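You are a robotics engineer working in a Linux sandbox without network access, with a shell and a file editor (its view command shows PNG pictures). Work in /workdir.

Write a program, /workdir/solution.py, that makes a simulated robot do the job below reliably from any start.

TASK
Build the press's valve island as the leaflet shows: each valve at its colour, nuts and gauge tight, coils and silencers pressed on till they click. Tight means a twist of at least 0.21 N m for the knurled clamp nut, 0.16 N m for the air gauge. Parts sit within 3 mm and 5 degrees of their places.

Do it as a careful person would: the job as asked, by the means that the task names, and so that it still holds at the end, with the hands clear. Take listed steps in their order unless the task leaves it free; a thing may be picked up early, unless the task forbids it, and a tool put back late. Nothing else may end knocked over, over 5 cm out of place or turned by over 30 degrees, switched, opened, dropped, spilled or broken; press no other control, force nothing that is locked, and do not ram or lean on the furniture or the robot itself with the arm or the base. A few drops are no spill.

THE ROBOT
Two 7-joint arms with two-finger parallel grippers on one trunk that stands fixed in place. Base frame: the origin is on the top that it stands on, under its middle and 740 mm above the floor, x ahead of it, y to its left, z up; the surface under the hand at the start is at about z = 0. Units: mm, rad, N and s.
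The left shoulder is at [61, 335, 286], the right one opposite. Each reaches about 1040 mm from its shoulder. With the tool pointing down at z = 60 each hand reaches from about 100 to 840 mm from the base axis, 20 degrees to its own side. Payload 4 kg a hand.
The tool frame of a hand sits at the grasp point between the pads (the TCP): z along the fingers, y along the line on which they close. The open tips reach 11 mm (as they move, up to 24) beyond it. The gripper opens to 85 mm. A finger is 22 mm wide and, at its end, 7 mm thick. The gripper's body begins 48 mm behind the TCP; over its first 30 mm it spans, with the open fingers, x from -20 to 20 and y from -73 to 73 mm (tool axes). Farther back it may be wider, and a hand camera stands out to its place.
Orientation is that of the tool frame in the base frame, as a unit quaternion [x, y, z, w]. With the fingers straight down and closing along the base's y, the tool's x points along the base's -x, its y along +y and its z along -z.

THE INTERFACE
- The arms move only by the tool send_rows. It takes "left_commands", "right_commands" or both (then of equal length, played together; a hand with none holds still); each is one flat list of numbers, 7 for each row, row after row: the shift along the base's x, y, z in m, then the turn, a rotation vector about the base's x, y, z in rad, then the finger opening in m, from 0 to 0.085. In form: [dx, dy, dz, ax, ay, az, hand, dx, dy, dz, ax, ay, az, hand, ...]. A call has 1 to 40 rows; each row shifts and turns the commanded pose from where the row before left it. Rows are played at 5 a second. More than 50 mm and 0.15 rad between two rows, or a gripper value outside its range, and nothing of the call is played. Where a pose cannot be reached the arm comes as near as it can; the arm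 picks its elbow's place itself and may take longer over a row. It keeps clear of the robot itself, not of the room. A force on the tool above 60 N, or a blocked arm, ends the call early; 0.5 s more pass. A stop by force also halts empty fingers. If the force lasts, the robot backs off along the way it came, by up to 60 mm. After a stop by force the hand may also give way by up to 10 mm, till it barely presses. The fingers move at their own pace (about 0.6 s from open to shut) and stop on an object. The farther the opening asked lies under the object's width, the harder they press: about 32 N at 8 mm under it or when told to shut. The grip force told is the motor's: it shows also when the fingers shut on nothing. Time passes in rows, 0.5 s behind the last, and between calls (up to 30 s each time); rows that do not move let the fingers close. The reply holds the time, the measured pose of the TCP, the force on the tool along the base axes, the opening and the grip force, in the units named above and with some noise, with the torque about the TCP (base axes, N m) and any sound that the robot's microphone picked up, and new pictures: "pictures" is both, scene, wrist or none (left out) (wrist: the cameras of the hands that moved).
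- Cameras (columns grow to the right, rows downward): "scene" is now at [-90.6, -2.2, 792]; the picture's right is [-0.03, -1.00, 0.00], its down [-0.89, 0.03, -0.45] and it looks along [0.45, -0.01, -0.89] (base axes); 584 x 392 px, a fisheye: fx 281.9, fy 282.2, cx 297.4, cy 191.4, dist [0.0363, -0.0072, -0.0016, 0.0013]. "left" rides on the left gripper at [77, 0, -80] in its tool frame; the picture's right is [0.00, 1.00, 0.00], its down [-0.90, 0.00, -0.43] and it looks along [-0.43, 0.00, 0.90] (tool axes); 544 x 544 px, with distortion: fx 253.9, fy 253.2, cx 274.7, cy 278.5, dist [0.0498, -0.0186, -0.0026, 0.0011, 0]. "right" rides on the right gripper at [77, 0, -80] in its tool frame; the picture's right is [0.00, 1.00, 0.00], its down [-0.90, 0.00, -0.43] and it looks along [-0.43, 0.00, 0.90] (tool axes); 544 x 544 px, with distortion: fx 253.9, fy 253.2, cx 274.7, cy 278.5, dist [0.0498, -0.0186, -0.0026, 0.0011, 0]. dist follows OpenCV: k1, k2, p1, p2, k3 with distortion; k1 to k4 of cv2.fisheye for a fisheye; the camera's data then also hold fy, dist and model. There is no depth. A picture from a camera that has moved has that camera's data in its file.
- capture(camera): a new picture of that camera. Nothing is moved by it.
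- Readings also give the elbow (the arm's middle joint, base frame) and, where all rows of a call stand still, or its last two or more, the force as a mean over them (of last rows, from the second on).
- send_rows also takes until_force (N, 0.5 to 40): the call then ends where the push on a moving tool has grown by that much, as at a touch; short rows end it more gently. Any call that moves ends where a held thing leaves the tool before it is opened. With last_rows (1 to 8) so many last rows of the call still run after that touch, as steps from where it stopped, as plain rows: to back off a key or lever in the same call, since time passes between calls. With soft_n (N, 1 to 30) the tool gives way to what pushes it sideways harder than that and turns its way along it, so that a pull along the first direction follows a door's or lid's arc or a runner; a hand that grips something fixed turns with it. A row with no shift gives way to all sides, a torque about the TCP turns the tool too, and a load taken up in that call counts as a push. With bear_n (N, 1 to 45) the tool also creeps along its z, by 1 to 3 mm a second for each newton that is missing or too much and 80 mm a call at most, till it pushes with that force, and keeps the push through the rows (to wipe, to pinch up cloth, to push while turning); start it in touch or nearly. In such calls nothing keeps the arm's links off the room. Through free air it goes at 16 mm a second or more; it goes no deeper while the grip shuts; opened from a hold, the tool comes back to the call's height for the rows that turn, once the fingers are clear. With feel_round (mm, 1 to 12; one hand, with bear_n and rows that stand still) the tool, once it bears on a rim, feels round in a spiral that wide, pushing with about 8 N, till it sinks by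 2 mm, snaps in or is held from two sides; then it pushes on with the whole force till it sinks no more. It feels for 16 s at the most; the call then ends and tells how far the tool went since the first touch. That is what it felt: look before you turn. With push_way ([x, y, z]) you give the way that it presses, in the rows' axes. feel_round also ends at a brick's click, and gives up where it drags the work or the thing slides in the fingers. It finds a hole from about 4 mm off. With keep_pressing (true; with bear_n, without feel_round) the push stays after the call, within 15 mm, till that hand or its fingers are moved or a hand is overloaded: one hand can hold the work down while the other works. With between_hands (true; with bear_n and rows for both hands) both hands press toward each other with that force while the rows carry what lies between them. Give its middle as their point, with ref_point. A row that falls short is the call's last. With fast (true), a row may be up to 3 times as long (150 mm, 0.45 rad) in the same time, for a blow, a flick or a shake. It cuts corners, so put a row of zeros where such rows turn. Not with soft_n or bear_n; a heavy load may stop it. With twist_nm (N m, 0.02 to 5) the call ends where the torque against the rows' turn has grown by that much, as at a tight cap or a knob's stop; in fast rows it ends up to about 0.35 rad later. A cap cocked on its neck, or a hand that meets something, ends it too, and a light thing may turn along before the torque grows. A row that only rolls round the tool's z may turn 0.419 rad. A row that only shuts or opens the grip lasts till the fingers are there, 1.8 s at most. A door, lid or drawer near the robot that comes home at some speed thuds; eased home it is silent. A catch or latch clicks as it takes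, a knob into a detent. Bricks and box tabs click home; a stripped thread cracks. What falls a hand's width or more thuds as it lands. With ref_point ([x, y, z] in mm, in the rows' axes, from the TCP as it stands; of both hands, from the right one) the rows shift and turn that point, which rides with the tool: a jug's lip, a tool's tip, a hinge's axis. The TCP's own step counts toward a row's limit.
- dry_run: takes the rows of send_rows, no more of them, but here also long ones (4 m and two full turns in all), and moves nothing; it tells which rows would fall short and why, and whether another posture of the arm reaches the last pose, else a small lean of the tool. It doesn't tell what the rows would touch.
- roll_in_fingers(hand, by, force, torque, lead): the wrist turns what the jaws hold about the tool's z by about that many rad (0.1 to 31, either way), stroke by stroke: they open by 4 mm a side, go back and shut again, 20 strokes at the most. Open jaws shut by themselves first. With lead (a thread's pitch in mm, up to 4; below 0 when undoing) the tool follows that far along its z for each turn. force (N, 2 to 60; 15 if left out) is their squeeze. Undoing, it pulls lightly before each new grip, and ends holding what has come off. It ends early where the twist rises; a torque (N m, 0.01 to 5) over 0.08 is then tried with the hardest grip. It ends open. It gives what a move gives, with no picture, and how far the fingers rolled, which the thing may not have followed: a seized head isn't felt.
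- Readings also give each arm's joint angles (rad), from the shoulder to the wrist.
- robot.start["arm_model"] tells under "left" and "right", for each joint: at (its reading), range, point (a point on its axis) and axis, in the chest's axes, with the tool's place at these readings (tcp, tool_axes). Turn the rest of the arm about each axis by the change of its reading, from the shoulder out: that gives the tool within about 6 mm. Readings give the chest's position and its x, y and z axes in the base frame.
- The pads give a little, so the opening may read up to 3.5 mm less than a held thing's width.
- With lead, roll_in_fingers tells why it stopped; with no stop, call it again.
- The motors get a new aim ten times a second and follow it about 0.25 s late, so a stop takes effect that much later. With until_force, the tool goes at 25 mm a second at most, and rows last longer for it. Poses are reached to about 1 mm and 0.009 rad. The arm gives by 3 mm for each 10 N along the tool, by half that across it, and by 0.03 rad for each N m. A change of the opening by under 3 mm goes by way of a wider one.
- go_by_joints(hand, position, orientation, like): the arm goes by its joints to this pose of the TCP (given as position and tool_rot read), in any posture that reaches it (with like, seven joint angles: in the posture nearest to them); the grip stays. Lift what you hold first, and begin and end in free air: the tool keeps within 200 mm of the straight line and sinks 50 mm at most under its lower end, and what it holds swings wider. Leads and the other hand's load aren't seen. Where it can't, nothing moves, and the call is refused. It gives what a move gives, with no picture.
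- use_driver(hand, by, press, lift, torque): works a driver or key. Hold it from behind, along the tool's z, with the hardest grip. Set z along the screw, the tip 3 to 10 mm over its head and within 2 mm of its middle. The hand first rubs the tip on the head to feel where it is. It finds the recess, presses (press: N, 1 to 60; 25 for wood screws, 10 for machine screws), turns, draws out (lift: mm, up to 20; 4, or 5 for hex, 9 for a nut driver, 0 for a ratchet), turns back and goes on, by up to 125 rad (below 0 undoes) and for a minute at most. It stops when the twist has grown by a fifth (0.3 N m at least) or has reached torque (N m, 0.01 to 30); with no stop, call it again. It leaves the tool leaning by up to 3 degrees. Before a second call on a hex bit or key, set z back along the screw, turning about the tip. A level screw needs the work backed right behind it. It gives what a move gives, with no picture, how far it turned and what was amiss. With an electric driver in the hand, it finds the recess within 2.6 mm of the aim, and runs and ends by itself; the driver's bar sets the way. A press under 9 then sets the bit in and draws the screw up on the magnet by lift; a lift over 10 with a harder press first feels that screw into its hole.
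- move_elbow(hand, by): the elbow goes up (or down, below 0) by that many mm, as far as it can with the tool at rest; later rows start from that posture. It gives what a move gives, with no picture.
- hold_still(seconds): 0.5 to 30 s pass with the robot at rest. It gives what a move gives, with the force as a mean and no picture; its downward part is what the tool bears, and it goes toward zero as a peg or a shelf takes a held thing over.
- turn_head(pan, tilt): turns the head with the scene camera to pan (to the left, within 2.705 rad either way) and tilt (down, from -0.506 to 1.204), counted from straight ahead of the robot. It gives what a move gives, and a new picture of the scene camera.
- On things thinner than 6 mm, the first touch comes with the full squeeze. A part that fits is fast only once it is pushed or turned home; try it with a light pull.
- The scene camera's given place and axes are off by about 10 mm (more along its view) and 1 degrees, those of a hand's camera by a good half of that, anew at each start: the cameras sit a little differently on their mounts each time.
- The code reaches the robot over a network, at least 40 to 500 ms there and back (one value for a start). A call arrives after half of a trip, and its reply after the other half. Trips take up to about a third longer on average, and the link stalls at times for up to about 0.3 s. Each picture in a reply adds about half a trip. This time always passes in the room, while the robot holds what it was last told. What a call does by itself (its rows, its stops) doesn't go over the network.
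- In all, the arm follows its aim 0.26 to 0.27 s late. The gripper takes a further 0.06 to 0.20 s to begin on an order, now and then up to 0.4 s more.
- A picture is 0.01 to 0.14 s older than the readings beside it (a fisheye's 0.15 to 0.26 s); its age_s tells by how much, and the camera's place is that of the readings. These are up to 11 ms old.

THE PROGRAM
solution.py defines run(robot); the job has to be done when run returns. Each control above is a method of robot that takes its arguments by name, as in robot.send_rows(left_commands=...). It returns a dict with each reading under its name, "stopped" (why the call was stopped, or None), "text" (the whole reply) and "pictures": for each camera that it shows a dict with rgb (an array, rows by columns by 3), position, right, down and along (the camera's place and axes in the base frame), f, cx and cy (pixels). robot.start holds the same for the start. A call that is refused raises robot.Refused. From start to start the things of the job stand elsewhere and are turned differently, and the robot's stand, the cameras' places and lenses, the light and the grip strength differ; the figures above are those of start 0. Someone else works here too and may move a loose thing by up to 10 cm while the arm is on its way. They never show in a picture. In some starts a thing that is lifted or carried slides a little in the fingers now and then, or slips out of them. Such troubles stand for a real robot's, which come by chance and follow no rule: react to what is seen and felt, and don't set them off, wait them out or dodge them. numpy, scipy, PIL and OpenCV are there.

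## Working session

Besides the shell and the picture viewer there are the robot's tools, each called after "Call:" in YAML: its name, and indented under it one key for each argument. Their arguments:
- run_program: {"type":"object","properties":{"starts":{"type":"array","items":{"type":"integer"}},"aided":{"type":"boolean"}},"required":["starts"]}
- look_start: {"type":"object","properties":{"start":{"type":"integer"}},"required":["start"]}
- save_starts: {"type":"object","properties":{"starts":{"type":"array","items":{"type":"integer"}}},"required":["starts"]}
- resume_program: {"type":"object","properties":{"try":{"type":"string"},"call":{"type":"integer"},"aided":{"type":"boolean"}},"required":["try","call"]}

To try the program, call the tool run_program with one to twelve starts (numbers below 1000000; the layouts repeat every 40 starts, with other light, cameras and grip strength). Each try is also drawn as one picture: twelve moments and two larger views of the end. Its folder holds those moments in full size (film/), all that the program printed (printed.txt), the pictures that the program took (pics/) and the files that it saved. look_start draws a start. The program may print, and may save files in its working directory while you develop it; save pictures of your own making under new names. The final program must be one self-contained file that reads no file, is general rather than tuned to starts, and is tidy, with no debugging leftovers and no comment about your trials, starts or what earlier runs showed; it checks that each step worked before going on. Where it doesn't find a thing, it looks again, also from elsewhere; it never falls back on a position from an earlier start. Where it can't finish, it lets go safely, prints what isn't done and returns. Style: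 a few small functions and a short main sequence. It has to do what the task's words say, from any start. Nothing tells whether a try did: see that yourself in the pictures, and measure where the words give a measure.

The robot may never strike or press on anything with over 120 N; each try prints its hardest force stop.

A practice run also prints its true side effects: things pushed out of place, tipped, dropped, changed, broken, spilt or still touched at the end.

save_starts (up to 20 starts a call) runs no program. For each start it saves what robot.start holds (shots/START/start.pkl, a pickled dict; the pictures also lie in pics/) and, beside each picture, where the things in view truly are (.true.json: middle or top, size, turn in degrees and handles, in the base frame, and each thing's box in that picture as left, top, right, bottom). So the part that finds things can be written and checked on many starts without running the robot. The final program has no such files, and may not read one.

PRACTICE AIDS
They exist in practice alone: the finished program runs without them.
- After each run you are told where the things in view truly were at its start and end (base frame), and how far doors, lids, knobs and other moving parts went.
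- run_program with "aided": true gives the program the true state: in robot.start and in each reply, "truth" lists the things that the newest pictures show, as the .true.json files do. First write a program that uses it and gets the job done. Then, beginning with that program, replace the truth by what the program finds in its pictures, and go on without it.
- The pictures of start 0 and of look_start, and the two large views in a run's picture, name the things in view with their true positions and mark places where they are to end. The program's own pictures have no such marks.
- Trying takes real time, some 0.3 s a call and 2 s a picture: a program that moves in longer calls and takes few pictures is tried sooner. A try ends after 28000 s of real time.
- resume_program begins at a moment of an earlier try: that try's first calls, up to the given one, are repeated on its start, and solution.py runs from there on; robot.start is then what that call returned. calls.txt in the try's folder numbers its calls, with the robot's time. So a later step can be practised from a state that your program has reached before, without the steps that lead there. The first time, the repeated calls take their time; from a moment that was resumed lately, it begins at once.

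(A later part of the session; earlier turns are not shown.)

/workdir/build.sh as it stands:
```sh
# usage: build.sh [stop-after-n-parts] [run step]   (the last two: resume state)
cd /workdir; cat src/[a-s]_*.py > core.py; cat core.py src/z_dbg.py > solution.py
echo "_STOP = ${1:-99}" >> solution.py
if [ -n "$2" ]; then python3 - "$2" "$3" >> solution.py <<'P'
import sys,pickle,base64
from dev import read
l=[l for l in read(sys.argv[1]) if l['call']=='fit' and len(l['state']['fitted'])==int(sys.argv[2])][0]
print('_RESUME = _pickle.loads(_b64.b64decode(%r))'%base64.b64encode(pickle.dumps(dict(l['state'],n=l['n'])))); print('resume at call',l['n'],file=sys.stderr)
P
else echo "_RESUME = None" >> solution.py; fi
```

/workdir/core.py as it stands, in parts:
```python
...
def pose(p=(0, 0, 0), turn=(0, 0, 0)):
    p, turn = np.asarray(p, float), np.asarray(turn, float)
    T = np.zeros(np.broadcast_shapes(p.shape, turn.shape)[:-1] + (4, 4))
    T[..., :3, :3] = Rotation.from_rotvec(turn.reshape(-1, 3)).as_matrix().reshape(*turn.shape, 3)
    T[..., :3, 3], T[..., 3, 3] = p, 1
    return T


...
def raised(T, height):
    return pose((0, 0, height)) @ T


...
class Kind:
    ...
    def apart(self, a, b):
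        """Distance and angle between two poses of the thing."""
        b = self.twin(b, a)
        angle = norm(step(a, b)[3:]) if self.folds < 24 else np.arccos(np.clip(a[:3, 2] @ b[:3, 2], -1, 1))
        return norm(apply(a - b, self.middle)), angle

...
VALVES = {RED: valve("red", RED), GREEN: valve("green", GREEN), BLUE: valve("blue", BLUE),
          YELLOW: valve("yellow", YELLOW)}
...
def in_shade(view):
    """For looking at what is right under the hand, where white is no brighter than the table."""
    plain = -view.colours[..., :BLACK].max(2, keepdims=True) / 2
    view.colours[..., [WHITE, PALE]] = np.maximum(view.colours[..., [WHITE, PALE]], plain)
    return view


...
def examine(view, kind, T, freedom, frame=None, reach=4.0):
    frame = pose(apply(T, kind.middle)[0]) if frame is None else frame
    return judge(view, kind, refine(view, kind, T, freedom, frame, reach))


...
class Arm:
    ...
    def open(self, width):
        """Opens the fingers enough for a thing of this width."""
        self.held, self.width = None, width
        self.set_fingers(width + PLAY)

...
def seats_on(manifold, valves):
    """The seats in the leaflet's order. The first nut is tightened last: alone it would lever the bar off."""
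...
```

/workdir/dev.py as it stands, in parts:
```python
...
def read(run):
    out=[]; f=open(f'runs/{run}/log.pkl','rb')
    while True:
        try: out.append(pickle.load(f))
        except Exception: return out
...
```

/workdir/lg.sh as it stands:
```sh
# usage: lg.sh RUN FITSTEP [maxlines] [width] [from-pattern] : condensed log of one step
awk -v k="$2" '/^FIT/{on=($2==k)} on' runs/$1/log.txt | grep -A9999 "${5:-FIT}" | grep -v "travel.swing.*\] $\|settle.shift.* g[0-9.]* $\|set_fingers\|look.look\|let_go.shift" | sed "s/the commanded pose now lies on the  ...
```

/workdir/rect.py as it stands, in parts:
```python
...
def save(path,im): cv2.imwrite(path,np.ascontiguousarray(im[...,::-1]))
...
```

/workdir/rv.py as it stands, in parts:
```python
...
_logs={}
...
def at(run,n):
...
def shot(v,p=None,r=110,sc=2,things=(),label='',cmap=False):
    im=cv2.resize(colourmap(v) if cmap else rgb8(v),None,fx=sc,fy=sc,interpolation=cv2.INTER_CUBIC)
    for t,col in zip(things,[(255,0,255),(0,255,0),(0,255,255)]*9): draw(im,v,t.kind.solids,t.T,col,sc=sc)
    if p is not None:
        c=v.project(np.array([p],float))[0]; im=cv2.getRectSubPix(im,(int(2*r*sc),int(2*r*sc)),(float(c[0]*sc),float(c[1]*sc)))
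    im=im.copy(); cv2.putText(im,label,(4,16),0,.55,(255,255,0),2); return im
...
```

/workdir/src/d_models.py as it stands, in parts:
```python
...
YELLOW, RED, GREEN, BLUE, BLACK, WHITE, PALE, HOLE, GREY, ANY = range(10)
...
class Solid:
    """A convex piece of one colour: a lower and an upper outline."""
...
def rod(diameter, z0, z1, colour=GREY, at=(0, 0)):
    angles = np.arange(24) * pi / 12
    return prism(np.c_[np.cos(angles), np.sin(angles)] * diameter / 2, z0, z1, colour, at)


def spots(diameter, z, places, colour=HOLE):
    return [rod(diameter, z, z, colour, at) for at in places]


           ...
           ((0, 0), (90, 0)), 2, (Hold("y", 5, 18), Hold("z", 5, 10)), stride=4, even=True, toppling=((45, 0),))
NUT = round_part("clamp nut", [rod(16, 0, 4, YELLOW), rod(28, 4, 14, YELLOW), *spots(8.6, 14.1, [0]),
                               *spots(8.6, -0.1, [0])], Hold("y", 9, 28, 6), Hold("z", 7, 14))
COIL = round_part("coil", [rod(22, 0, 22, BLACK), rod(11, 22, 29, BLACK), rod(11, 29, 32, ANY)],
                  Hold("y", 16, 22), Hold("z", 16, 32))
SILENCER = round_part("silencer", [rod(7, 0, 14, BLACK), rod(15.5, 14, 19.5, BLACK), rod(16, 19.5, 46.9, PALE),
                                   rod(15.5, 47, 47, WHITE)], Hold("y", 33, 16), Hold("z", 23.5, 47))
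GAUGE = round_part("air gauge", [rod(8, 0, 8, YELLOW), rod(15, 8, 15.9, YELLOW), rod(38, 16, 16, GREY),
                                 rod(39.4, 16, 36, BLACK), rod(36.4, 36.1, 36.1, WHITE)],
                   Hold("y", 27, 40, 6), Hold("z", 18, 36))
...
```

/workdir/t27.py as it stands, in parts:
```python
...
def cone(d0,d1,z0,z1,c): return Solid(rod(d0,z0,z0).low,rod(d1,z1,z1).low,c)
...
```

```bash
cd /workdir; cp -r src src_016; python3 - <<'E'
import re
p='src/d_models.py'; s=open(p).read()
s=s.replace('''def spots(''','''def cone(lower, upper, z0, z1, colour):
    return Solid(rod(lower, z0, z1).low, rod(upper, z0, z1).high, colour)


def spots(''')
s=s.replace('''[rod(16, 0, 4, YELLOW), rod(28, 4, 14, YELLOW),''','''[rod(16, 0, 4.4, YELLOW), rod(27.4, 4.4, 14, YELLOW),''')
s=s.replace('''[rod(22, 0, 22, BLACK), rod(11, 22, 29, BLACK), rod(11, 29, 32, ANY)]''','''[rod(22, 0, 22, BLACK), cone(20, 10.5, 22, 29.5, BLACK), rod(11, 29.5, 32, ANY)]''')
s=s.replace('''[rod(7, 0, 14, BLACK), rod(15.5, 14, 19.5, BLACK), rod(16, 19.5, 46.9, PALE),
                                   rod(15.5, 47, 47, WHITE)]''','''[rod(7, 0, 13.5, BLACK), rod(15.5, 13.5, 19.5, BLACK), rod(15.5, 19.5, 46, PALE),
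                                   rod(14, 47, 47, WHITE)]''')
s=s.replace('rod(39.4, 16, 36, BLACK)','rod(39, 16, 35, BLACK)')
open(p,'w').write(s)
E
sh build.sh; for r in 0 3 6 12 22; do echo == $r; grep -n "^FIT\|TROUBLE\|onseat" runs/016_start$r/log.txt | awk '/FIT 12/{on=1} on' | cut -c1-90 | head -30; done; cat t27.py | head -60
```

```text
== 0
408:FIT 12 clamp nut call 297 t 1147
418: onseat [-0.1, 0.1, -0.9]
419:FIT 12 coil call 306 t 1212
470: onseat [-0.0, 0.1, 1.2]
471:FIT 13 coil call 346 t 1319
504: onseat [0.1, -0.2, 0.9]
505:FIT 14 coil call 371 t 1376
539: onseat [-0.2, 0.0, -0.0]
540:FIT 15 coil call 397 t 1438
571: onseat [0.1, -0.1, 2.1]
572:TROUBLE Failed it does not sit right
584:TROUBLE Failed it is stuck on its way down
622: onseat [-0.1, -0.0, 2.1]
623:TROUBLE Failed it does not sit right
632:TROUBLE Failed it is stuck on its way down
668: onseat [-0.2, -0.0, 2.7]
669:TROUBLE Failed it does not sit right
680:TROUBLE Failed it is stuck on its way down
714: onseat [-0.1, -0.0, 2.1]
715:TROUBLE Failed it does not sit right
724:TROUBLE Failed it is stuck on its way down
762: onseat [-0.0, -0.0, 2.3]
763:TROUBLE Failed it does not sit right
772:TROUBLE Failed it is stuck on its way down
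807: onseat [-0.1, -0.1, 1.9]
808:FIT 16 silencer call 597 t 1874
823:TROUBLE Blocked it has been moved
833:TROUBLE Blocked it has been moved
843:TROUBLE Blocked it has been moved
876:    if len(p.events) > _TROUBLES: raise RuntimeError('dev: too many troubles')
== 3
443:FIT 12 clamp nut call 316 t 1290
451: onseat [-0.1, 0.0, -0.3]
452:FIT 12 coil call 323 t 1326
482: onseat [-0.0, 0.2, 1.3]
483:FIT 13 coil call 346 t 1383
515: onseat [0.0, 0.1, 0.9]
516:FIT 14 coil call 370 t 1438
540: onseat [-0.1, -0.0, 1.7]
541:FIT 15 coil call 387 t 1480
559:TROUBLE Failed no hand can get there
592: onseat [0.1, 0.0, 1.3]
593:FIT 16 silencer call 423 t 1570
604:TROUBLE Blocked it has been moved
614:TROUBLE Blocked it has been moved
624:TROUBLE Blocked it has been moved
641:TROUBLE Blocked it has been moved
651:TROUBLE Blocked it has been moved
661:TROUBLE Blocked it has been moved
673:TROUBLE Blocked it has been moved
683:TROUBLE Blocked it has been moved
700:TROUBLE Blocked it has been moved
710:TROUBLE Blocked it has been moved
743:    if len(p.events) > _TROUBLES: raise RuntimeError('dev: too many troubles')
== 6
440:FIT 12 clamp nut call 319 t 1310
449: onseat [0.1, -0.0, -0.4]
450:FIT 12 coil call 327 t 1334
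482: onseat [-0.0, 0.4, 0.0]
483:FIT 13 coil call 349 t 1398
514: onseat [0.3, 0.0, -0.1]
515:FIT 14 coil call 371 t 1467
542: onseat [0.3, 0.0, 1.1]
543:FIT 15 coil call 391 t 1515
575: onseat [0.3, 0.1, 1.0]
576:FIT 16 silencer call 414 t 1581
587:TROUBLE Blocked it has been moved
597:TROUBLE Blocked it has been moved
607:TROUBLE Blocked it has been moved
617:TROUBLE Blocked it has been moved
634:TROUBLE Blocked it has been moved
651:TROUBLE Blocked it has been moved
662:TROUBLE Blocked it has been moved
672:TROUBLE Blocked it has been moved
683:TROUBLE Blocked it has been moved
693:TROUBLE Blocked it has been moved
726:    if len(p.events) > _TROUBLES: raise RuntimeError('dev: too many troubles')
== 12
426:FIT 12 clamp nut call 303 t 1308
434: onseat [-0.1, -0.2, -0.0]
435:FIT 12 coil call 310 t 1363
465: onseat [0.0, -0.0, 1.0]
466:FIT 13 coil call 332 t 1417
499: onseat [0.0, -0.0, 1.0]
500:FIT 14 coil call 358 t 1479
531: onseat [-0.1, 0.1, -0.5]
532:FIT 15 coil call 380 t 1542
565: onseat [-0.1, -0.2, 1.4]
566:FIT 16 silencer call 405 t 1601
579:TROUBLE Blocked it has been moved
589:TROUBLE Blocked it has been moved
599:TROUBLE Blocked it has been moved
609:TROUBLE Blocked it has been moved
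619:TROUBLE Blocked it has been moved
629:TROUBLE Blocked it has been moved
639:TROUBLE Blocked it has been moved
656:TROUBLE Blocked it has been moved
666:TROUBLE Blocked it has been moved
676:TROUBLE Blocked it has been moved
687:TROUBLE Blocked it has been moved
720:    if len(p.events) > _TROUBLES: raise RuntimeError('dev: too many troubles')
== 22
526:FIT 12 clamp nut call 384 t 1508
537: onseat [-0.1, -0.1, -0.2]
538:FIT 12 coil call 394 t 1610
575: onseat [-0.0, -0.2, 0.8]
576:FIT 13 coil call 423 t 1680
599: onseat [0.1, 0.0, 1.8]
600:FIT 14 coil call 439 t 1720
623: onseat [-0.1, -0.0, 0.7]
624:FIT 15 coil call 455 t 1766
650: onseat [-0.2, -0.2, 2.1]
651:TROUBLE Failed it does not sit right
665: onseat [-0.2, -0.0, 1.0]
666:FIT 16 silencer call 486 t 1840
677:TROUBLE Blocked it has been moved
687:TROUBLE Blocked it has been moved
698:TROUBLE Blocked it has been moved
709:TROUBLE Blocked it has been moved
722:TROUBLE Blocked it has been moved
732:TROUBLE Blocked it has been moved
746:TROUBLE Blocked it has been moved
759:TROUBLE Blocked it has been moved
769:TROUBLE Blocked it has been moved
802:    if len(p.events) > _TROUBLES: raise RuntimeError('dev: too many troubles')
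"fit model dimensions"
from t22 import *
def samp(pat,word,where,limit):
    out=[]
    for run in sorted(p.split('/')[1] for p in glob.glob('runs/'+pat)):
        got=[]
        for l in read(run):
            if l['call']=='fit' or not l['r'].get('pictures') or not l['state']: continue
            if any(w in l['stack'] for w in where):
                h=list(l['r']['pictures'])[0]; p=np.array(l['r'][h+'_position'])
                for t in l['r'].get('truth') or []:
                    if word in t['name'] and t['tilt']<2 and np.linalg.norm((t['centre']-p)[:2])<25: got.append((l['n'],t))
        for n,t in got[::max(1,len(got)//limit)][:limit]:
            v=at(run,n)[1]; out.append((in_shade(v) if np.linalg.norm(t['centre']-v.hand[:3,3])<50 else v,t))
        import rv; rv._logs.clear()
    return out
w=sys.argv[1]
def cone(d0,d1,z0,z1,c): return Solid(rod(d0,z0,z0).low,rod(d1,z1,z1).low,c)
if w=='coil':
    D=samp('016*',w,('find_on_seat','follow_held','approach'),4)
    fit_(lambda x,t:Kind('v',[rod(x[0],x[1],x[2],BLACK),cone(x[0],x[3],x[2],x[4],BLACK),rod(x[5],x[4],x[6],ANY)]),[22,0,22,11,29,11,32],D,'d z0 z1 neck z2 ring top'.split())
if w=='silencer':
    D=samp('016*',w,('pick','approach'),4)
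    fit_(lambda x,t:Kind('v',[rod(x[0],0,x[1],BLACK),rod(x[2],x[1],x[3],BLACK),rod(x[4],x[3],x[5],PALE),rod(x[6],x[7],x[7],WHITE)]),[7,14,15.5,19.5,16,45,13.5,47],D,'stem z0 collar z1 d z2 top z3'.split())
if w=='gauge':
    D=samp('016*',w,('find_on_seat','follow_held','approach'),3)
    fit_(lambda x,t:Kind('v',[rod(x[0],x[1],x[2],BLACK),rod(x[3],x[4],x[4],WHITE)]),[39.4,16,36,36.4,36.1],D,'d z0 z1 dial z'.split())
if w=='nut':
    D=samp('016*',w,('find_on_seat','follow_held','approach'),3)
    fit_(lambda x,t:Kind('v',[rod(16,0,x[1],YELLOW),rod(x[0],x[1],x[2],YELLOW),*spots(x[3],x[2]+.1,[0])]),[28,4,14,8.6],D,'d z0 z1 hole'.split())
```

```bash
cd /workdir; sh lg.sh 016_start3 16 30 190; sh lg.sh 016_start0 15 40 190; for r in 0 3 6 12 22; do grep -B1 "exam pick" runs/016_start$r/log.txt | tail -22 | grep -o "#[0-9]*" | tr '\n' ' '; echo; done
```

```text
FIT 16 silencer call 423 t 1570
 plan silencer (447.4 -213.8 0.0 y0 t0) q0.63 right w 16 (447.4 -213.8 46.1 y60 t-0)
 seen silencer 447,-212 t0 q0.69
 plan silencer (447.8 -212.4 0.0 y0 t0) q0.69 right w 16 (447.8 -212.4 46.1 y60 t-0)
 exam pick (447.6 -213.1 0.0 y0 t0) q0.07 moved [-0.1, -0.7, 0.0]
TROUBLE Blocked it has been moved
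 plan silencer (447.8 -212.4 0.0 y0 t0) q0.69 right w 16 (447.8 -212.4 46.1 y90 t-0)
 seen silencer 447,-212 t0 q0.74; silencer 448,-253 t0 q0.67
 plan silencer (447.5 -212.4 0.0 y0 t0) q0.74 right w 16 (447.5 -212.4 46.1 y90 t-0)
 exam pick (447.9 -212.7 0.0 y0 t0) q0.09 moved [0.4, -0.3, 0.0]
TROUBLE Blocked it has been moved
 plan silencer (447.5 -212.4 0.0 y0 t0) q0.74 right w 16 (447.5 -212.4 46.1 y120 t-0)
 seen silencer 447,-212 t0 q0.84; silencer 448,-254 t0 q0.72
 plan silencer (447.6 -212.3 0.0 y0 t0) q0.84 right w 16 (447.6 -212.3 46.1 y120 t-0)
 exam pick (448.6 -213.0 0.0 y0 t0) q0.10 moved [0.9, -0.7, 0.0]
TROUBLE Blocked it has been moved
 plan silencer (447.6 -212.3 0.0 y0 t0) q0.84 right w 16 (447.6 -212.3 46.1 y-60 t-0)
 seen 
 plan silencer (447.6 -212.3 0.0 y0 t0) q0.84 right w 16 (447.6 -212.3 46.1 y-60 t-0)
 seen silencer 447,-212 t0 q0.88; silencer 448,-253 t0 q0.70
 plan silencer (447.5 -212.4 0.0 y0 t0) q0.88 right w 16 (447.5 -212.4 46.1 y-60 t-0)
 exam pick (447.8 -211.7 0.0 y0 t0) q0.13 moved [0.3, 0.6, 0.0]
TROUBLE Blocked it has been moved
 plan silencer (447.5 -212.4 0.0 y0 t0) q0.88 right w 16 (447.5 -212.4 46.1 y-90 t-0)
 seen silencer 447,-213 t0 q0.90; silencer 448,-254 t0 q0.82
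 plan silencer (447.8 -213.1 0.0 y0 t0) q0.90 right w 16 (447.8 -213.1 46.1 y-90 t-0)
 exam pick (450.7 -211.3 0.0 y0 t0) q0.14 moved [2.9, 1.8, 0.0]
TROUBLE Blocked it has been moved
 plan silencer (447.8 -213.1 0.0 y0 t0) q0.90 right w 16 (447.8 -213.1 46.1 y-120 t-0)
 seen silencer 447,-212 t0 q0.87; silencer 447,-253 t0 q0.79
FIT 15 coil call 397 t 1438
 plan coil (135.8 -386.7 0.0 y0 t0) q1.00 right w 22 (141.7 -390.2 37.0 y-30 t-30)
 seen coil 135,-387 t0 q0.99
 plan coil (135.9 -387.7 0.0 y0 t0) q0.99 right w 22 (141.9 -391.2 37.0 y-30 t-30)
 exam pick (135.4 -386.8 0.0 y0 t0) q0.84 moved [-0.5, 0.9, 0.0]
 held (289.5 -160.1 125.2 y75 t0) q0.79 in hand [4.4, -0.0, 21.0]
   #413 1482s r push_home.shift n19 until=4 (293.9 -155.1 129.2 y45 t-30) F[0, 0, 0] g21.7 TOUCH
   #414 1486s r insert.push_home n3 bear_=18 feel_=3 (293.4 -156.0 110.2 y45 t-30) F[-1, -1, 1] g21.7 ['the right : [-0.4, -0.8, -18.2]', 'heard: snap']
 held (288.6 -160.9 73.9 y75 t0) q0.76 in hand [4.4, -0.0, 21.0]
 onseat [0.1, -0.1, 2.1]
TROUBLE Failed it does not sit right
   #429 1507s r push_home.shift n3 until=4 (289.1 -160.5 111.2 y60 t-0) F[2, -2, 0] g22.0 TOUCH
   #430 1512s r fit.push_home n3 bear_=18 feel_=3 (289.1 -160.8 111.0 y60 t-1) F[1, 0, 0] g22.0 ['the right : [0.1, -0.3, -0.2]']
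 held (289.0 -160.2 76.2 y-90 t1) q0.87 in hand [0.0, -0.0, 18.8]
TROUBLE Failed it is stuck on its way down
   #432 1515s r settle.shift n2  (289.2 -161.4 159.6 y60 t-1) F[0, -1, 0] g22.0 ['heard: pop']
 held (289.3 -160.6 124.3 y-90 t1) q0.89 in hand [0.0, -0.0, 18.8]
   #437 1530s r set_down.shift n13 until=3 (430.9 149.7 37.1 y45 t-1) F[0, 0, 2] g22.0 TOUCH
 seen coil 429,148 t0 q0.99
 plan coil (429.6 148.6 0.0 y0 t0) q0.99 right w 22 (429.6 148.6 36.8 y45 t-0)
 seen coil 429,148 t0 q0.99
 plan coil (429.7 148.8 0.0 y0 t0) q0.99 right w 22 (429.7 148.8 36.8 y45 t-0)
 exam pick (429.1 147.8 0.0 y0 t0) q0.81 moved [-0.6, -1.0, 0.0]
 held (288.7 -160.3 125.0 y45 t0) q0.97 in hand [0.1, 0.0, 20.6]
   #455 1564s r push_home.shift n19 until=4 (288.7 -159.4 130.9 y90 t-0) F[-1, 0, 0] g22.0 TOUCH
   #456 1568s r insert.push_home n3 bear_=18 feel_=3 (289.2 -161.5 110.3 y91 t-0) F[0, -1, 1] g22.0 ['the right : [0.4, -2.5, -20.6]', 'heard: snap']
 held (289.2 -160.6 73.7 y46 t5) q0.98 in hand [-0.3, 0.0, 20.6]
 onseat [-0.1, -0.0, 2.1]
TROUBLE Failed it does not sit right
   #465 1582s r push_home.shift n3 until=4 (289.1 -160.5 110.5 y75 t-0) F[0, 1, 1] g21.7 TOUCH
   #466 1589s r fit.push_home n3 bear_=18 feel_=3 (289.1 -160.3 110.3 y75 t-0) F[0, 0, 0] g21.7 ['the right : [0.1, 0.2, -0.3]']
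 held (289.2 -160.4 76.3 y-90 t0) q0.89 in hand [-0.0, 0.0, 18.0]
TROUBLE Failed it is stuck on its way down
   #468 1592s r settle.shift n2  (287.4 -161.4 160.0 y75 t-0) F[0, -1, 0] g21.7 ['heard: pop']
 held (287.5 -161.5 125.5 y-90 t0) q0.92 in hand [0.0, 0.0, 18.0]
   #472 1607s r set_down.shift n14 until=3 (430.0 150.5 36.4 y45 t-0) F[0, 0, 1] g21.7 TOUCH
 seen coil 429,149 t0 q1.00
 plan coil (429.2 149.5 0.0 y0 t0) q1.00 right w 22 (429.2 149.5 36.8 y45 t-0)
 seen coil 429,149 t0 q1.00
 plan coil (429.3 149.4 0.0 y0 t0) q1.00 right w 22 (429.3 149.4 36.8 y45 t-0)
#480 #516 #548 #585 #605 #610 #615 
#449 #454 #459 #466 #471 #481 #486 
#435 #445 #455 #461 #466 #472 #477 
#433 #438 #443 #453 #458 #463 #469 
#503 #509 #517 #522 #529 #537 #542 
```

```bash
cd /workdir; cat > t28.py <<'E'
"re-run find_on_seat's / pick's examine on logged pictures: t28.py PATTERN word seat|pick"
from rv import *
import glob, rv
pat,w,mode=sys.argv[1:4]; k=[k for k in S.PARTS if w in k.name][0]; ims=[]
for run in sorted(p.split('/')[1] for p in glob.glob('runs/'+pat)):
    L=read(run); out=[]; step=None
    for l in L:
        if l['call']=='fit': step=l; continue
        if not l['r'].get('pictures') or not l['state'] or step is None: continue
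        if mode=='seat' and l['stack'][-3]=='find_on_seat':
            b,v=at(run,l['n']); seats=[s for s in S.seats_on(b.manifold,list(S.VALVES.values())) if s.kind is k]
            s=min(seats,key=lambda s:np.linalg.norm((s.T-b.arm.T)[:2,3]))
            if np.linalg.norm((s.T-b.arm.T)[:2,3])>15 or len(b.fitted)<int(sys.argv[4]) or len(b.fitted)>int(sys.argv[5]): continue
            e=max((S.examine(v,k,S.raised(s.T,z),S.ON_SEAT) for z in np.arange(0,s.entry+3,4)),key=lambda t:t.quality)
            out.append('%d q%.2f %.1f'%(l['n'],e.quality,(e.T-s.T)[2,3]))
            ims.append(cv2.resize(shot(v,e.middle,r=50,sc=4,things=[e],label=out[-1]),(300,300)))
        if mode=='pick' and l['stack'][-3]=='pick':
            b,v=at(run,l['n']); c=[t for t in b.loose if t.kind is k and np.linalg.norm((t.middle-b.arm.T[:3,3])[:2])<25]
            if not c: continue
            e=S.examine(S.in_shade(v),k,c[0].T,S.ON_TABLE/2,reach=7); far=S.examine(v,k,S.pose((25,25,0))@c[0].T,S.ON_TABLE/2,reach=7)
            out.append('%d q%.2f (%.2f) %.1f'%(l['n'],e.quality,far.quality,k.apart(e.T,c[0].T)[0]))
            if len(out)<4: ims.append(cv2.resize(shot(v,e.middle,r=90,sc=2,things=[e],label=out[-1]),(300,300)))
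    print(run,' | '.join(out)); rv._logs.clear()
save('pics/m.png',mont(ims[:20],5))
E
python3 t28.py '016*' coil seat 12 15; cp pics/m.png pics/m1.png; python3 t28.py '016*' silencer pick
```

```text
016_start0 346 q0.96 1.2 | 371 q0.90 1.0 | 397 q0.87 0.1 | 421 q0.99 2.5 | 460 q0.96 2.0 | 494 q0.96 2.6 | 528 q0.95 2.2 | 564 q0.95 2.2 | 597 q0.95 2.0
016_start1 
016_start11 
016_start12 332 q0.95 0.7 | 358 q0.96 0.9 | 380 q0.92 -0.1 | 405 q0.90 1.6
016_start17 376 q0.88 1.7 | 394 q0.93 1.7 | 406 q0.88 2.9 | 443 q0.98 0.7 | 484 q0.88 0.9
016_start2 
016_start22 423 q0.98 0.7 | 439 q0.98 1.6 | 455 q0.90 0.8 | 474 q0.89 1.8 | 486 q0.95 0.9
016_start3 346 q0.96 1.1 | 370 q0.89 0.8 | 387 q0.95 2.7 | 423 q0.97 1.5
016_start4 
016_start6 349 q0.95 -0.3 | 371 q0.97 -0.2 | 391 q0.91 1.0 | 414 q0.99 1.2
016_start8 412 q0.83 -0.1 | 442 q0.92 -0.1 | 489 q0.91 0.0 | 528 q0.95 2.8
016_start9 
016_start0 605 q0.57 (0.02) 0.4 | 610 q0.53 (0.08) 0.5 | 615 q0.60 (0.07) 0.5
016_start1 
016_start11 
016_start12 413 q0.63 (0.08) 0.5 | 418 q0.62 (0.01) 1.0 | 423 q0.63 (0.01) 1.7 | 428 q0.63 (0.01) 0.8 | 433 q0.66 (0.00) 1.0 | 438 q0.59 (0.17) 0.9 | 443 q0.60 (0.12) 1.2 | 453 q0.63 (0.01) 1.5 | 458 q0.64 (0.01) 1.0 | 463 q0.62 (0.02) 1.3 | 469 q0.64 (0.00) 1.5
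016_start17 
016_start2 
016_start22 492 q0.65 (0.29) 0.9 | 497 q0.65 (0.23) 1.1 | 503 q0.64 (0.00) 1.0 | 509 q0.63 (0.02) 1.4 | 517 q0.66 (0.18) 0.2 | 522 q0.58 (0.21) 0.3 | 529 q0.62 (0.00) 1.9 | 537 q0.58 (0.00) 1.1 | 542 q0.58 (0.09) 0.8
016_start3 429 q0.65 (0.08) 0.6 | 434 q0.68 (0.02) 0.4 | 439 q0.61 (0.02) 1.1 | 449 q0.62 (0.03) 0.7 | 454 q0.57 (0.00) 1.4 | 459 q0.61 (0.13) 1.3 | 466 q0.60 (0.19) 1.9 | 471 q0.63 (0.00) 1.4 | 481 q0.61 (0.06) 1.6 | 486 q0.65 (0.02) 1.1
016_start4 
016_start6 420 q0.56 (0.00) 1.2 | 425 q0.52 (0.21) 1.4 | 430 q0.52 (0.16) 1.5 | 435 q0.78 (0.11) 0.5 | 445 q0.54 (0.01) 1.3 | 455 q0.51 (0.02) 1.6 | 461 q0.62 (0.01) 1.4 | 466 q0.55 (0.01) 0.7 | 472 q0.59 (0.06) 0.3 | 477 q0.52 (0.03) 0.3
016_start8 
016_start9 
```

View /workdir/pics/m.png

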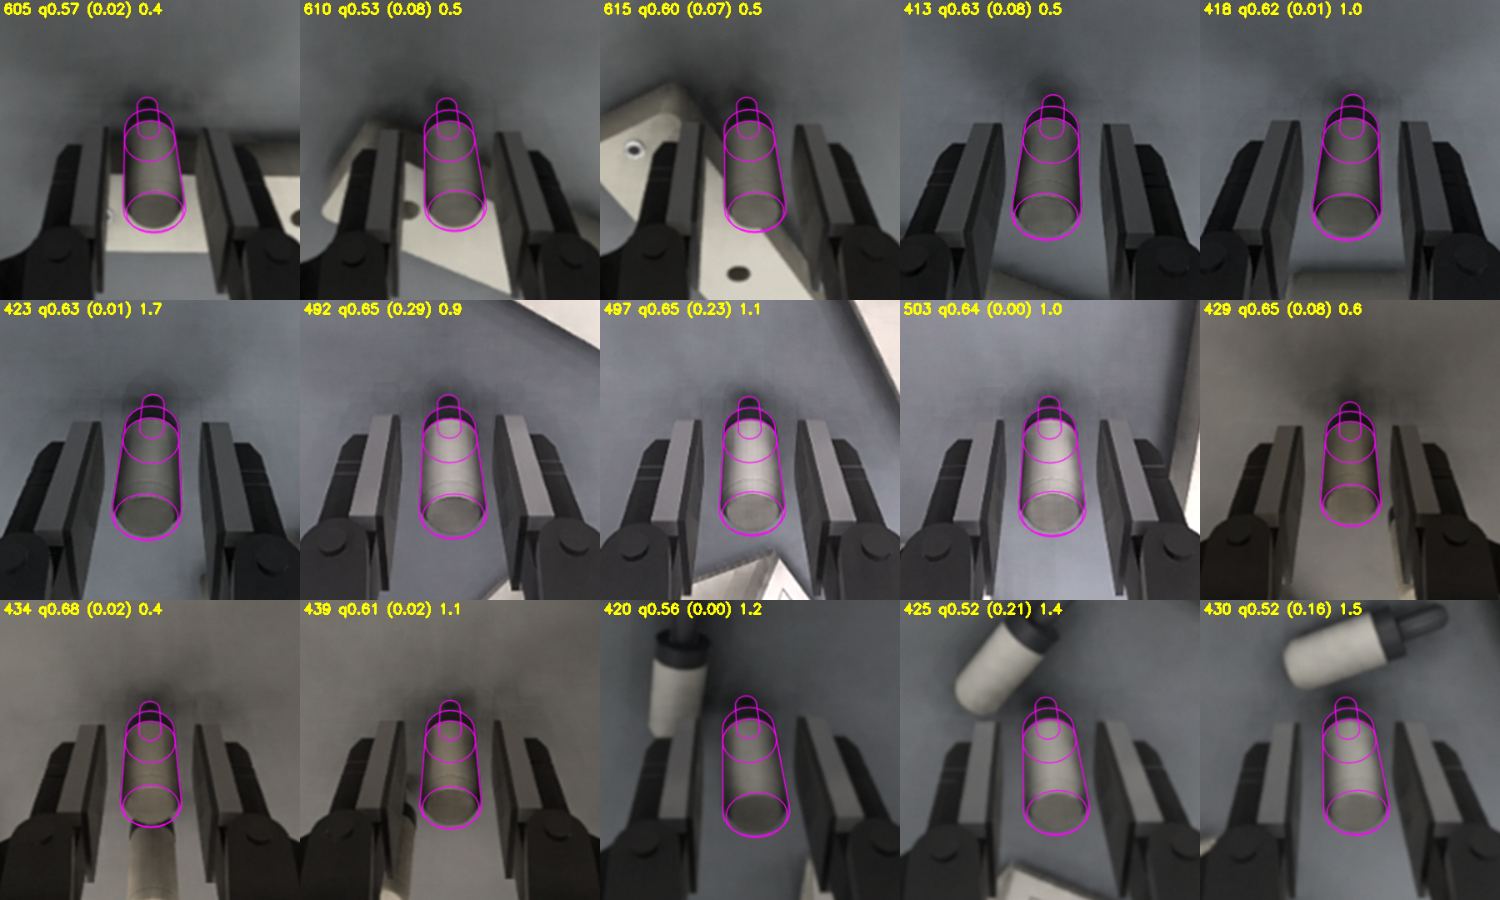

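View /workdir/pics/m1.png

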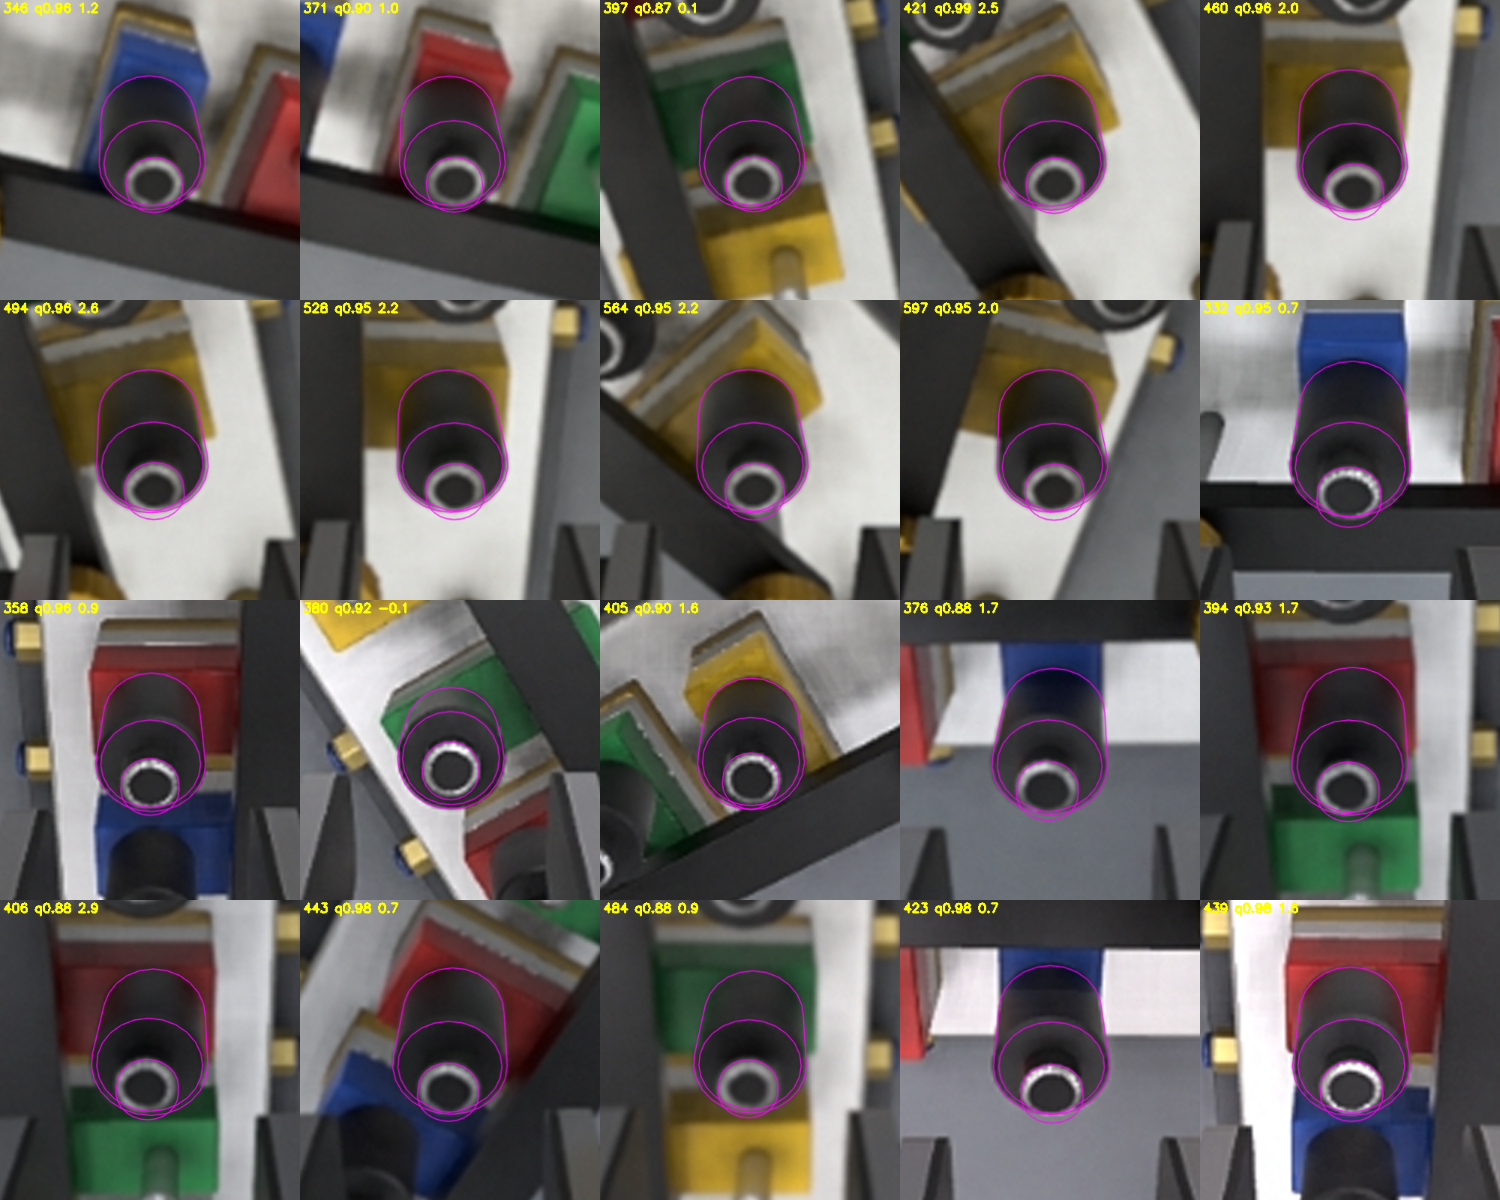

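```bash
cd /workdir; diff src_016/d_models.py src/d_models.py
```

```text
41a42,45
> def cone(lower, upper, z0, z1, colour):
>     return Solid(rod(lower, z0, z1).low, rod(upper, z0, z1).high, colour)
> 
> 
166c170
< NUT = round_part("clamp nut", [rod(16, 0, 4, YELLOW), rod(28, 4, 14, YELLOW), *spots(8.6, 14.1, [0]),
---
> NUT = round_part("clamp nut", [rod(16, 0, 4.4, YELLOW), rod(27.4, 4.4, 14, YELLOW), *spots(8.6, 14.1, [0]),
168c172
< COIL = round_part("coil", [rod(22, 0, 22, BLACK), rod(11, 22, 29, BLACK), rod(11, 29, 32, ANY)],
---
> COIL = round_part("coil", [rod(22, 0, 22, BLACK), cone(20, 10.5, 22, 29.5, BLACK), rod(11, 29.5, 32, ANY)],
170,171c174,175
< SILENCER = round_part("silencer", [rod(7, 0, 14, BLACK), rod(15.5, 14, 19.5, BLACK), rod(16, 19.5, 46.9, PALE),
<                                    rod(15.5, 47, 47, WHITE)], Hold("y", 33, 16), Hold("z", 23.5, 47))
---
> SILENCER = round_part("silencer", [rod(7, 0, 13.5, BLACK), rod(15.5, 13.5, 19.5, BLACK), rod(15.5, 19.5, 46, PALE),
>                                    rod(14, 47, 47, WHITE)], Hold("y", 33, 16), Hold("z", 23.5, 47))
173c177
<                                  rod(39.4, 16, 36, BLACK), rod(36.4, 36.1, 36.1, WHITE)],
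---
>                                  rod(39, 16, 35, BLACK), rod(36.4, 36.1, 36.1, WHITE)],
```

```bash
cd /workdir; for r in 0 1 2 4 6; do echo == $r; awk '/^FIT (10|11|12) clamp nut/{on=1} /^FIT 12 coil/{on=0} on' runs/016_start$r/log.txt | grep "FIT\|screw\|onseat\|push_home\|TROUBLE" | sed "s/the commanded pose now lies on the row's line, as far along as the tool got/TOUCH/; s/force=15 torqu=0.3 lead=1.25//; s/; the commanded pose is now the measured one//; s/the twist at the wrist rose to the//" | cut -c1-210 | head -22; done; python3 - <<'E'
from dev import *
for l in read('016_start0'):
    if l['call']=='roll_in_fingers': print(l['kw'], {k:v for k,v in l['r'].items() if k not in('text','pictures','truth') and not k.startswith(('left','right','chest'))}); t=l['r']['text']
print(t)
E
```

```text
== 0
FIT 10 clamp nut call 251 t 737
   #269 782s r push_home.shift n13 until=4 (260.9 -0.1 119.5 y60 t-0) F[0, 1, 0] g27.1 TOUCH
   #271 848s r screw_home.screw n0 by=31  (261.1 0.4 116.2 y-150 t-0) F[0, 0, 0] g41.3 ['fingers rolled: 16.232', 'strokes: 6']
   #272 920s r screw_home.screw n0 by=16.849795938118316  (261.7 0.5 112.8 y-150 t-1) F[0, 1, 0] g41.3 ['fingers rolled: 15.708', 'strokes: 6']
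 onseat [0.1, -0.1, 0.9]
FIT 11 clamp nut call 275 t 923
   #290 965s r push_home.shift n13 until=4 (262.4 -200.3 118.8 y165 t-0) F[2, 0, 0] g27.9 TOUCH
   #292 1032s r screw_home.screw n0 by=31  (260.9 -200.3 115.4 y-145 t-0) F[0, 0, 1] g42.0 ['fingers rolled: 17.977', 'strokes: 6']
   #293 1095s r screw_home.screw n0 by=29.66476825687527  (260.6 -199.6 112.8 y134 t-0) F[0, 0, -1] g42.0 ['fingers rolled: 13.963', 'strokes: 5']
   #294 1144s r screw_home.screw n0 by=16.595742817941684  (260.9 -200.0 112.5 y-55 t-1) F[0, 0, 1] g42.3  torque asked for['fingers rolled: 6.283', 'strokes: 5']
 onseat [0.1, 0.2, -0.4]
FIT 12 clamp nut call 297 t 1147
   #303 1208s r screw_home.screw n0 by=14.975383602530467  (261.0 0.2 108.9 y8 t-0) F[0, 0, 0] g42.3  torque asked for['fingers rolled: 5.096', 'strokes: 7']
 onseat [-0.1, 0.1, -0.9]
== 1
FIT 10 clamp nut call 269 t 815
   #286 857s l push_home.shift n13 until=4 (259.2 148.7 119.9 y-135 t-7) F[0, -1, 0] g28.2 TOUCH
 onseat [-0.0, 0.1, 7.5]
TROUBLE Failed it does not sit right
   #299 935s l screw_home.screw n0 by=31  (260.8 150.2 117.2 y71 t-1) F[0, 0, 0] g41.2 ['fingers rolled: 15.533', 'strokes: 6']
   #300 1008s l screw_home.screw n0 by=24.023999178518352  (261.1 151.0 114.6 y71 t-1) F[1, -1, 0] g41.2 ['fingers rolled: 15.708', 'strokes: 6']
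   #301 1066s l screw_home.screw n0 by=10.954973739584773  (260.6 150.4 113.9 y163 t-1) F[0, 0, 0] g41.2 ['fingers rolled: 10.961', 'strokes: 5']
   #302 1100s l screw_home.screw n0 by=7.436389967564261  (260.7 150.3 112.9 y96 t-1) F[0, 1, 0] g41.2 ['fingers rolled: 7.435', 'strokes: 4']
   #303 1116s l screw_home.screw n0 by=2.4098417218205914  (260.7 150.2 113.1 y78 t-1) F[0, 0, 0] g41.2 ['fingers rolled: 2.409', 'strokes: 2']
   #304 1145s l screw_home.screw n0 by=3.415151370969268  (261.1 151.3 112.0 y-116 t-1) F[0, 0, 0] g41.2 ['fingers rolled: 3.421', 'strokes: 3']
 onseat [0.1, 0.0, -2.9]
FIT 11 clamp nut call 307 t 1148
TROUBLE Blocked the hand met something
TROUBLE Blocked the hand met something
TROUBLE Blocked the hand met something
TROUBLE Blocked the hand met something
TROUBLE Blocked the hand met something
TROUBLE Blocked the hand met something
TROUBLE Blocked the hand met something
TROUBLE Blocked the hand met something
TROUBLE Blocked the hand met something
TROUBLE Blocked the hand met something
== 2
FIT 10 clamp nut call 303 t 920
   #318 953s l push_home.shift n13 until=4 (259.1 98.8 118.9 y-150 t-5) F[0, 0, 0] g27.4 TOUCH
 onseat [0.1, 0.1, 7.5]
TROUBLE Failed it does not sit right
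   #327 1027s l screw_home.screw n0 by=31  (261.1 100.4 116.5 y65 t-1) F[0, 0, 0] g41.6 ['fingers rolled: 15.359', 'strokes: 6']
   #328 1099s l screw_home.screw n0 by=20.506513928541693  (261.1 100.1 114.5 y65 t-1) F[0, 0, 1] g41.6 ['fingers rolled: 15.708', 'strokes: 6']
   #329 1155s l screw_home.screw n0 by=10.453417437054357  (261.3 100.3 112.8 y-174 t-1) F[1, 0, 0] g41.1 ['fingers rolled: 10.455', 'strokes: 5']
   #330 1163s l screw_home.screw n0 by=1.9082854192901053  (261.1 100.4 112.3 y77 t-1) F[0, 0, 0] g41.1 ['fingers rolled: 1.902', 'strokes: 2']
 onseat [0.0, -0.1, -1.7]
FIT 11 clamp nut call 333 t 1166
   #350 1223s r push_home.shift n13 until=4 (265.7 -96.9 125.4 y45 t-20) F[0, 0, 0] g27.8 TOUCH
   #351 1232s r insert.push_home n3 bear_=8 feel_=3 (264.7 -95.3 122.1 y44 t-20) F[-1, 0, 1] g27.8 gain, or is held from two sides['the right tool went since the first touch: [-1.1, 1.5, -3.4]']
 onseat [-0.1, 0.0, 7.8]
TROUBLE Failed it does not sit right
   #365 1317s r screw_home.screw n0 by=31  (260.7 -100.1 120.9 y170 t-0) F[0, 0, 0] g41.2 ['fingers rolled: 16.406', 'strokes: 6']
   #366 1376s r screw_home.screw n0 by=31  (260.9 -100.0 124.2 y170 t-1) F[0, 0, 0] g41.2 ['fingers rolled: 12.566', 'strokes: 5']
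   #367 1436s r screw_home.screw n0 by=31  (260.9 -98.8 126.2 y170 t-1) F[0, 0, 0] g41.2 ['fingers rolled: 12.566', 'strokes: 5']
   #368 1482s r screw_home.screw n0 by=31  (260.7 -101.5 134.4 y-10 t-1) F[0, 0, 2] g0.0 the grip shut on nothing['fingers rolled: 6.283', 'strokes: 3']
   #369 1484s r screw_home.screw n0 by=31  (260.7 -101.5 134.4 y-10 t-1) F[0, 0, 1] g0.0 the jaws are shut, and hold nothing['fingers rolled: 0.0', 'strokes: 0']
   #370 1486s r screw_home.screw n0 by=31  (260.7 -101.5 134.4 y-10 t-1) F[0, 1, 1] g0.0 the jaws are shut, and hold nothing['fingers rolled: 0.0', 'strokes: 0']
 onseat None
TROUBLE Failed it does not sit right
== 4
FIT 10 clamp nut call 261 t 801
   #279 850s l push_home.shift n14 until=4 (262.6 150.1 119.9 y-180 t-0) F[1, 0, -1] g27.2 TOUCH
   #281 914s l screw_home.screw n0 by=31  (261.1 151.0 119.3 y69 t-1) F[0, 0, 1] g41.2 ['fingers rolled: 14.486', 'strokes: 6']
   #282 986s l screw_home.screw n0 by=26.216090353333772  (260.3 149.7 117.8 y69 t-1) F[-1, -1, 0] g41.2 ['fingers rolled: 15.708', 'strokes: 6']
   #283 1058s l screw_home.screw n0 by=18.676267984718272  (260.6 149.4 116.8 y69 t-1) F[1, 0, 1] g41.2 ['fingers rolled: 15.708', 'strokes: 6']
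   #284 1101s l screw_home.screw n0 by=13.649719738974603  (259.7 150.6 120.3 y136 t-1) F[0, 1, -1] g0.2 the grip shut on nothing['fingers rolled: 5.585', 'strokes: 3']
   #285 1103s l screw_home.screw n0 by=31  (259.7 150.6 120.3 y136 t-1) F[0, 0, 1] g0.2 the jaws are shut, and hold nothing['fingers rolled: 0.0', 'strokes: 0']
   #286 1105s l screw_home.screw n0 by=31  (259.7 150.6 120.3 y136 t-1) F[0, 1, 0] g0.2 the jaws are shut, and hold nothing['fingers rolled: 0.0', 'strokes: 0']
 onseat [-0.1, 0.1, -2.0]
FIT 11 clamp nut call 294 t 1128
TROUBLE Blocked the hand met something
TROUBLE Blocked the hand met something
TROUBLE Blocked the hand met something
TROUBLE Blocked the hand met something
TROUBLE Blocked the hand met something
TROUBLE Blocked the hand met something
TROUBLE Blocked the hand met something
TROUBLE Blocked the hand met something
TROUBLE Blocked the hand met something
TROUBLE Blocked the hand met something
== 6
FIT 10 clamp nut call 259 t 838
   #274 876s l push_home.shift n13 until=4 (213.5 147.5 119.0 y-45 t-6) F[0, -1, 1] g27.4 TOUCH
 onseat [0.0, 0.2, 6.9]
TROUBLE Failed it does not sit right
   #284 957s l screw_home.screw n0 by=30.058058467363878  (210.9 150.3 114.4 y45 t-1) F[0, 1, 0] g41.1 ['fingers rolled: 17.279', 'strokes: 6']
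   #285 1014s l screw_home.screw n0 by=9.951865484389204  (210.8 150.7 114.3 y-165 t-1) F[1, 0, 0] g41.1 ['fingers rolled: 9.948', 'strokes: 5']
   #286 1062s l screw_home.screw n0 by=9.449210659814794  (210.9 150.3 112.5 y-167 t-1) F[0, 0, -1] g41.1 ['fingers rolled: 9.442', 'strokes: 5']
 onseat [0.1, -0.1, -0.5]
FIT 11 clamp nut call 289 t 1065
   #303 1103s l push_home.shift n14 until=4 (208.9 -48.7 119.1 y150 t-6) F[0, -1, 0] g27.9 TOUCH
 onseat [0.0, -0.2, 7.0]
TROUBLE Failed it does not sit right
   #314 1180s l screw_home.screw n0 by=31  (210.6 -50.5 115.7 y75 t-1) F[0, 0, 0] g41.6 ['fingers rolled: 14.137', 'strokes: 6']
   #315 1252s l screw_home.screw n0 by=31  (211.1 -50.0 113.4 y75 t-1) F[-1, 0, 0] g41.0 ['fingers rolled: 15.708', 'strokes: 6']
   #316 1306s l screw_home.screw n0 by=25.029306432620125  (210.9 -49.6 111.3 y150 t-1) F[0, 0, -1] g41.0  torque asked for['fingers rolled: 8.744', 'strokes: 5']
 onseat [-0.1, -0.2, -1.5]
FIT 12 clamp nut call 319 t 1310
   #324 1330s l screw_home.screw n0 by=14.474659657147354  (210.8 149.9 111.2 y-172 t-0) F[0, 0, 0] g41.2  torque asked for['fingers rolled: 0.017', 'strokes: 2']
 onseat [0.1, -0.0, -0.4]
{'hand': 'right', 'by': 31, 'force': 15, 'torque': 0.22, 'lead': 1.0} {'stopped': None, 't': 277.5, 'head pan, tilt': [2.601, -0.4], 'fingers rolled': 17.977, 'strokes': 6}
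{'hand': 'right', 'by': np.float64(21.379732905785332), 'force': 15, 'torque': 0.22, 'lead': 1.0} {'stopped': 'the twist at the wrist rose to the torque asked for', 't': 300.9, 'head pan, tilt': [2.601, -0.4], 'fingers rolled': 0.541, 'strokes': 2}
{'hand': 'right', 'by': 31, 'force': 15, 'torque': 0.3, 'lead': 1.25} {'stopped': None, 't': 847.5, 'head pan, tilt': [2.601, -0.4], 'fingers rolled': 16.232, 'strokes': 6}
{'hand': 'right', 'by': np.float64(16.849795938118316), 'force': 15, 'torque': 0.3, 'lead': 1.25} {'stopped': None, 't': 919.7, 'head pan, tilt': [2.601, -0.4], 'fingers rolled': 15.708, 'strokes': 6}
{'hand': 'right', 'by': 31, 'force': 15, 'torque': 0.3, 'lead': 1.25} {'stopped': None, 't': 1031.7, 'head pan, tilt': [2.601, -0.4], 'fingers rolled': 17.977, 'strokes': 6}
{'hand': 'right', 'by': np.float64(29.66476825687527), 'force': 15, 'torque': 0.3, 'lead': 1.25} {'stopped': None, 't': 1094.8, 'head pan, tilt': [2.601, -0.4], 'fingers rolled': 13.963, 'strokes': 5}
{'hand': 'right', 'by': np.float64(16.595742817941684), 'force': 15, 'torque': 0.3, 'lead': 1.25} {'stopped': 'the twist at the wrist rose to the torque asked for', 't': 1143.8, 'head pan, tilt': [2.601, -0.4], 'fingers rolled': 6.283, 'strokes': 5}
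{'hand': 'right', 'by': np.float64(14.975383602530467), 'force': 15, 'torque': 0.3, 'lead': 1.25} {'stopped': 'the twist at the wrist rose to the torque asked for', 't': 1208.5, 'head pan, tilt': [2.601, -0.4], 'fingers rolled': 5.096, 'strokes': 7}
t: 1208.5
left_position: [175.9, 649.9, 340.1]
left_tool_rot: [0.986, -0.169, 0.002, 0.0]
left_force: [-0.9, -0.2, 1.3]
left_mean force: [0.09, 0.09, -0.04]
left_torque: [-0.03, 0.0, 0.05]
left_finger_gap: 28.4
left_grip_force: 0.0
left_joint angles: [-1.089, 0.07, 0.155, 1.681, -0.016, 1.393, 1.587]
left_elbow: [68.0, 356.3, 708.9]
right_position: [261.0, 0.2, 108.9]
right_tool_rot: [0.998, 0.066, -0.001, 0.003]
right_force: [0.4, 0.1, 0.4]
right_mean force: [0.12, 0.1, 0.01]
right_torque: [-0.01, -0.01, -0.01]
right_finger_gap: 42.3
right_grip_force: 0.2
right_joint angles: [0.981, 0.468, -0.054, 1.988, 0.04, 0.691, -0.927]
right_elbow: [168.2, -177.8, 663.2]
chest position: [-0.1, -0.1, 285.9]
chest axes: [[1.0, 0.0, 0.0], [0.0, 1.0, 0.0], [0.0, 0.0, 1.0]]
head pan, tilt: [2.601, -0.4]
fingers rolled: 5.096
strokes: 7
stopped: the twist at the wrist rose to the torque asked for
```

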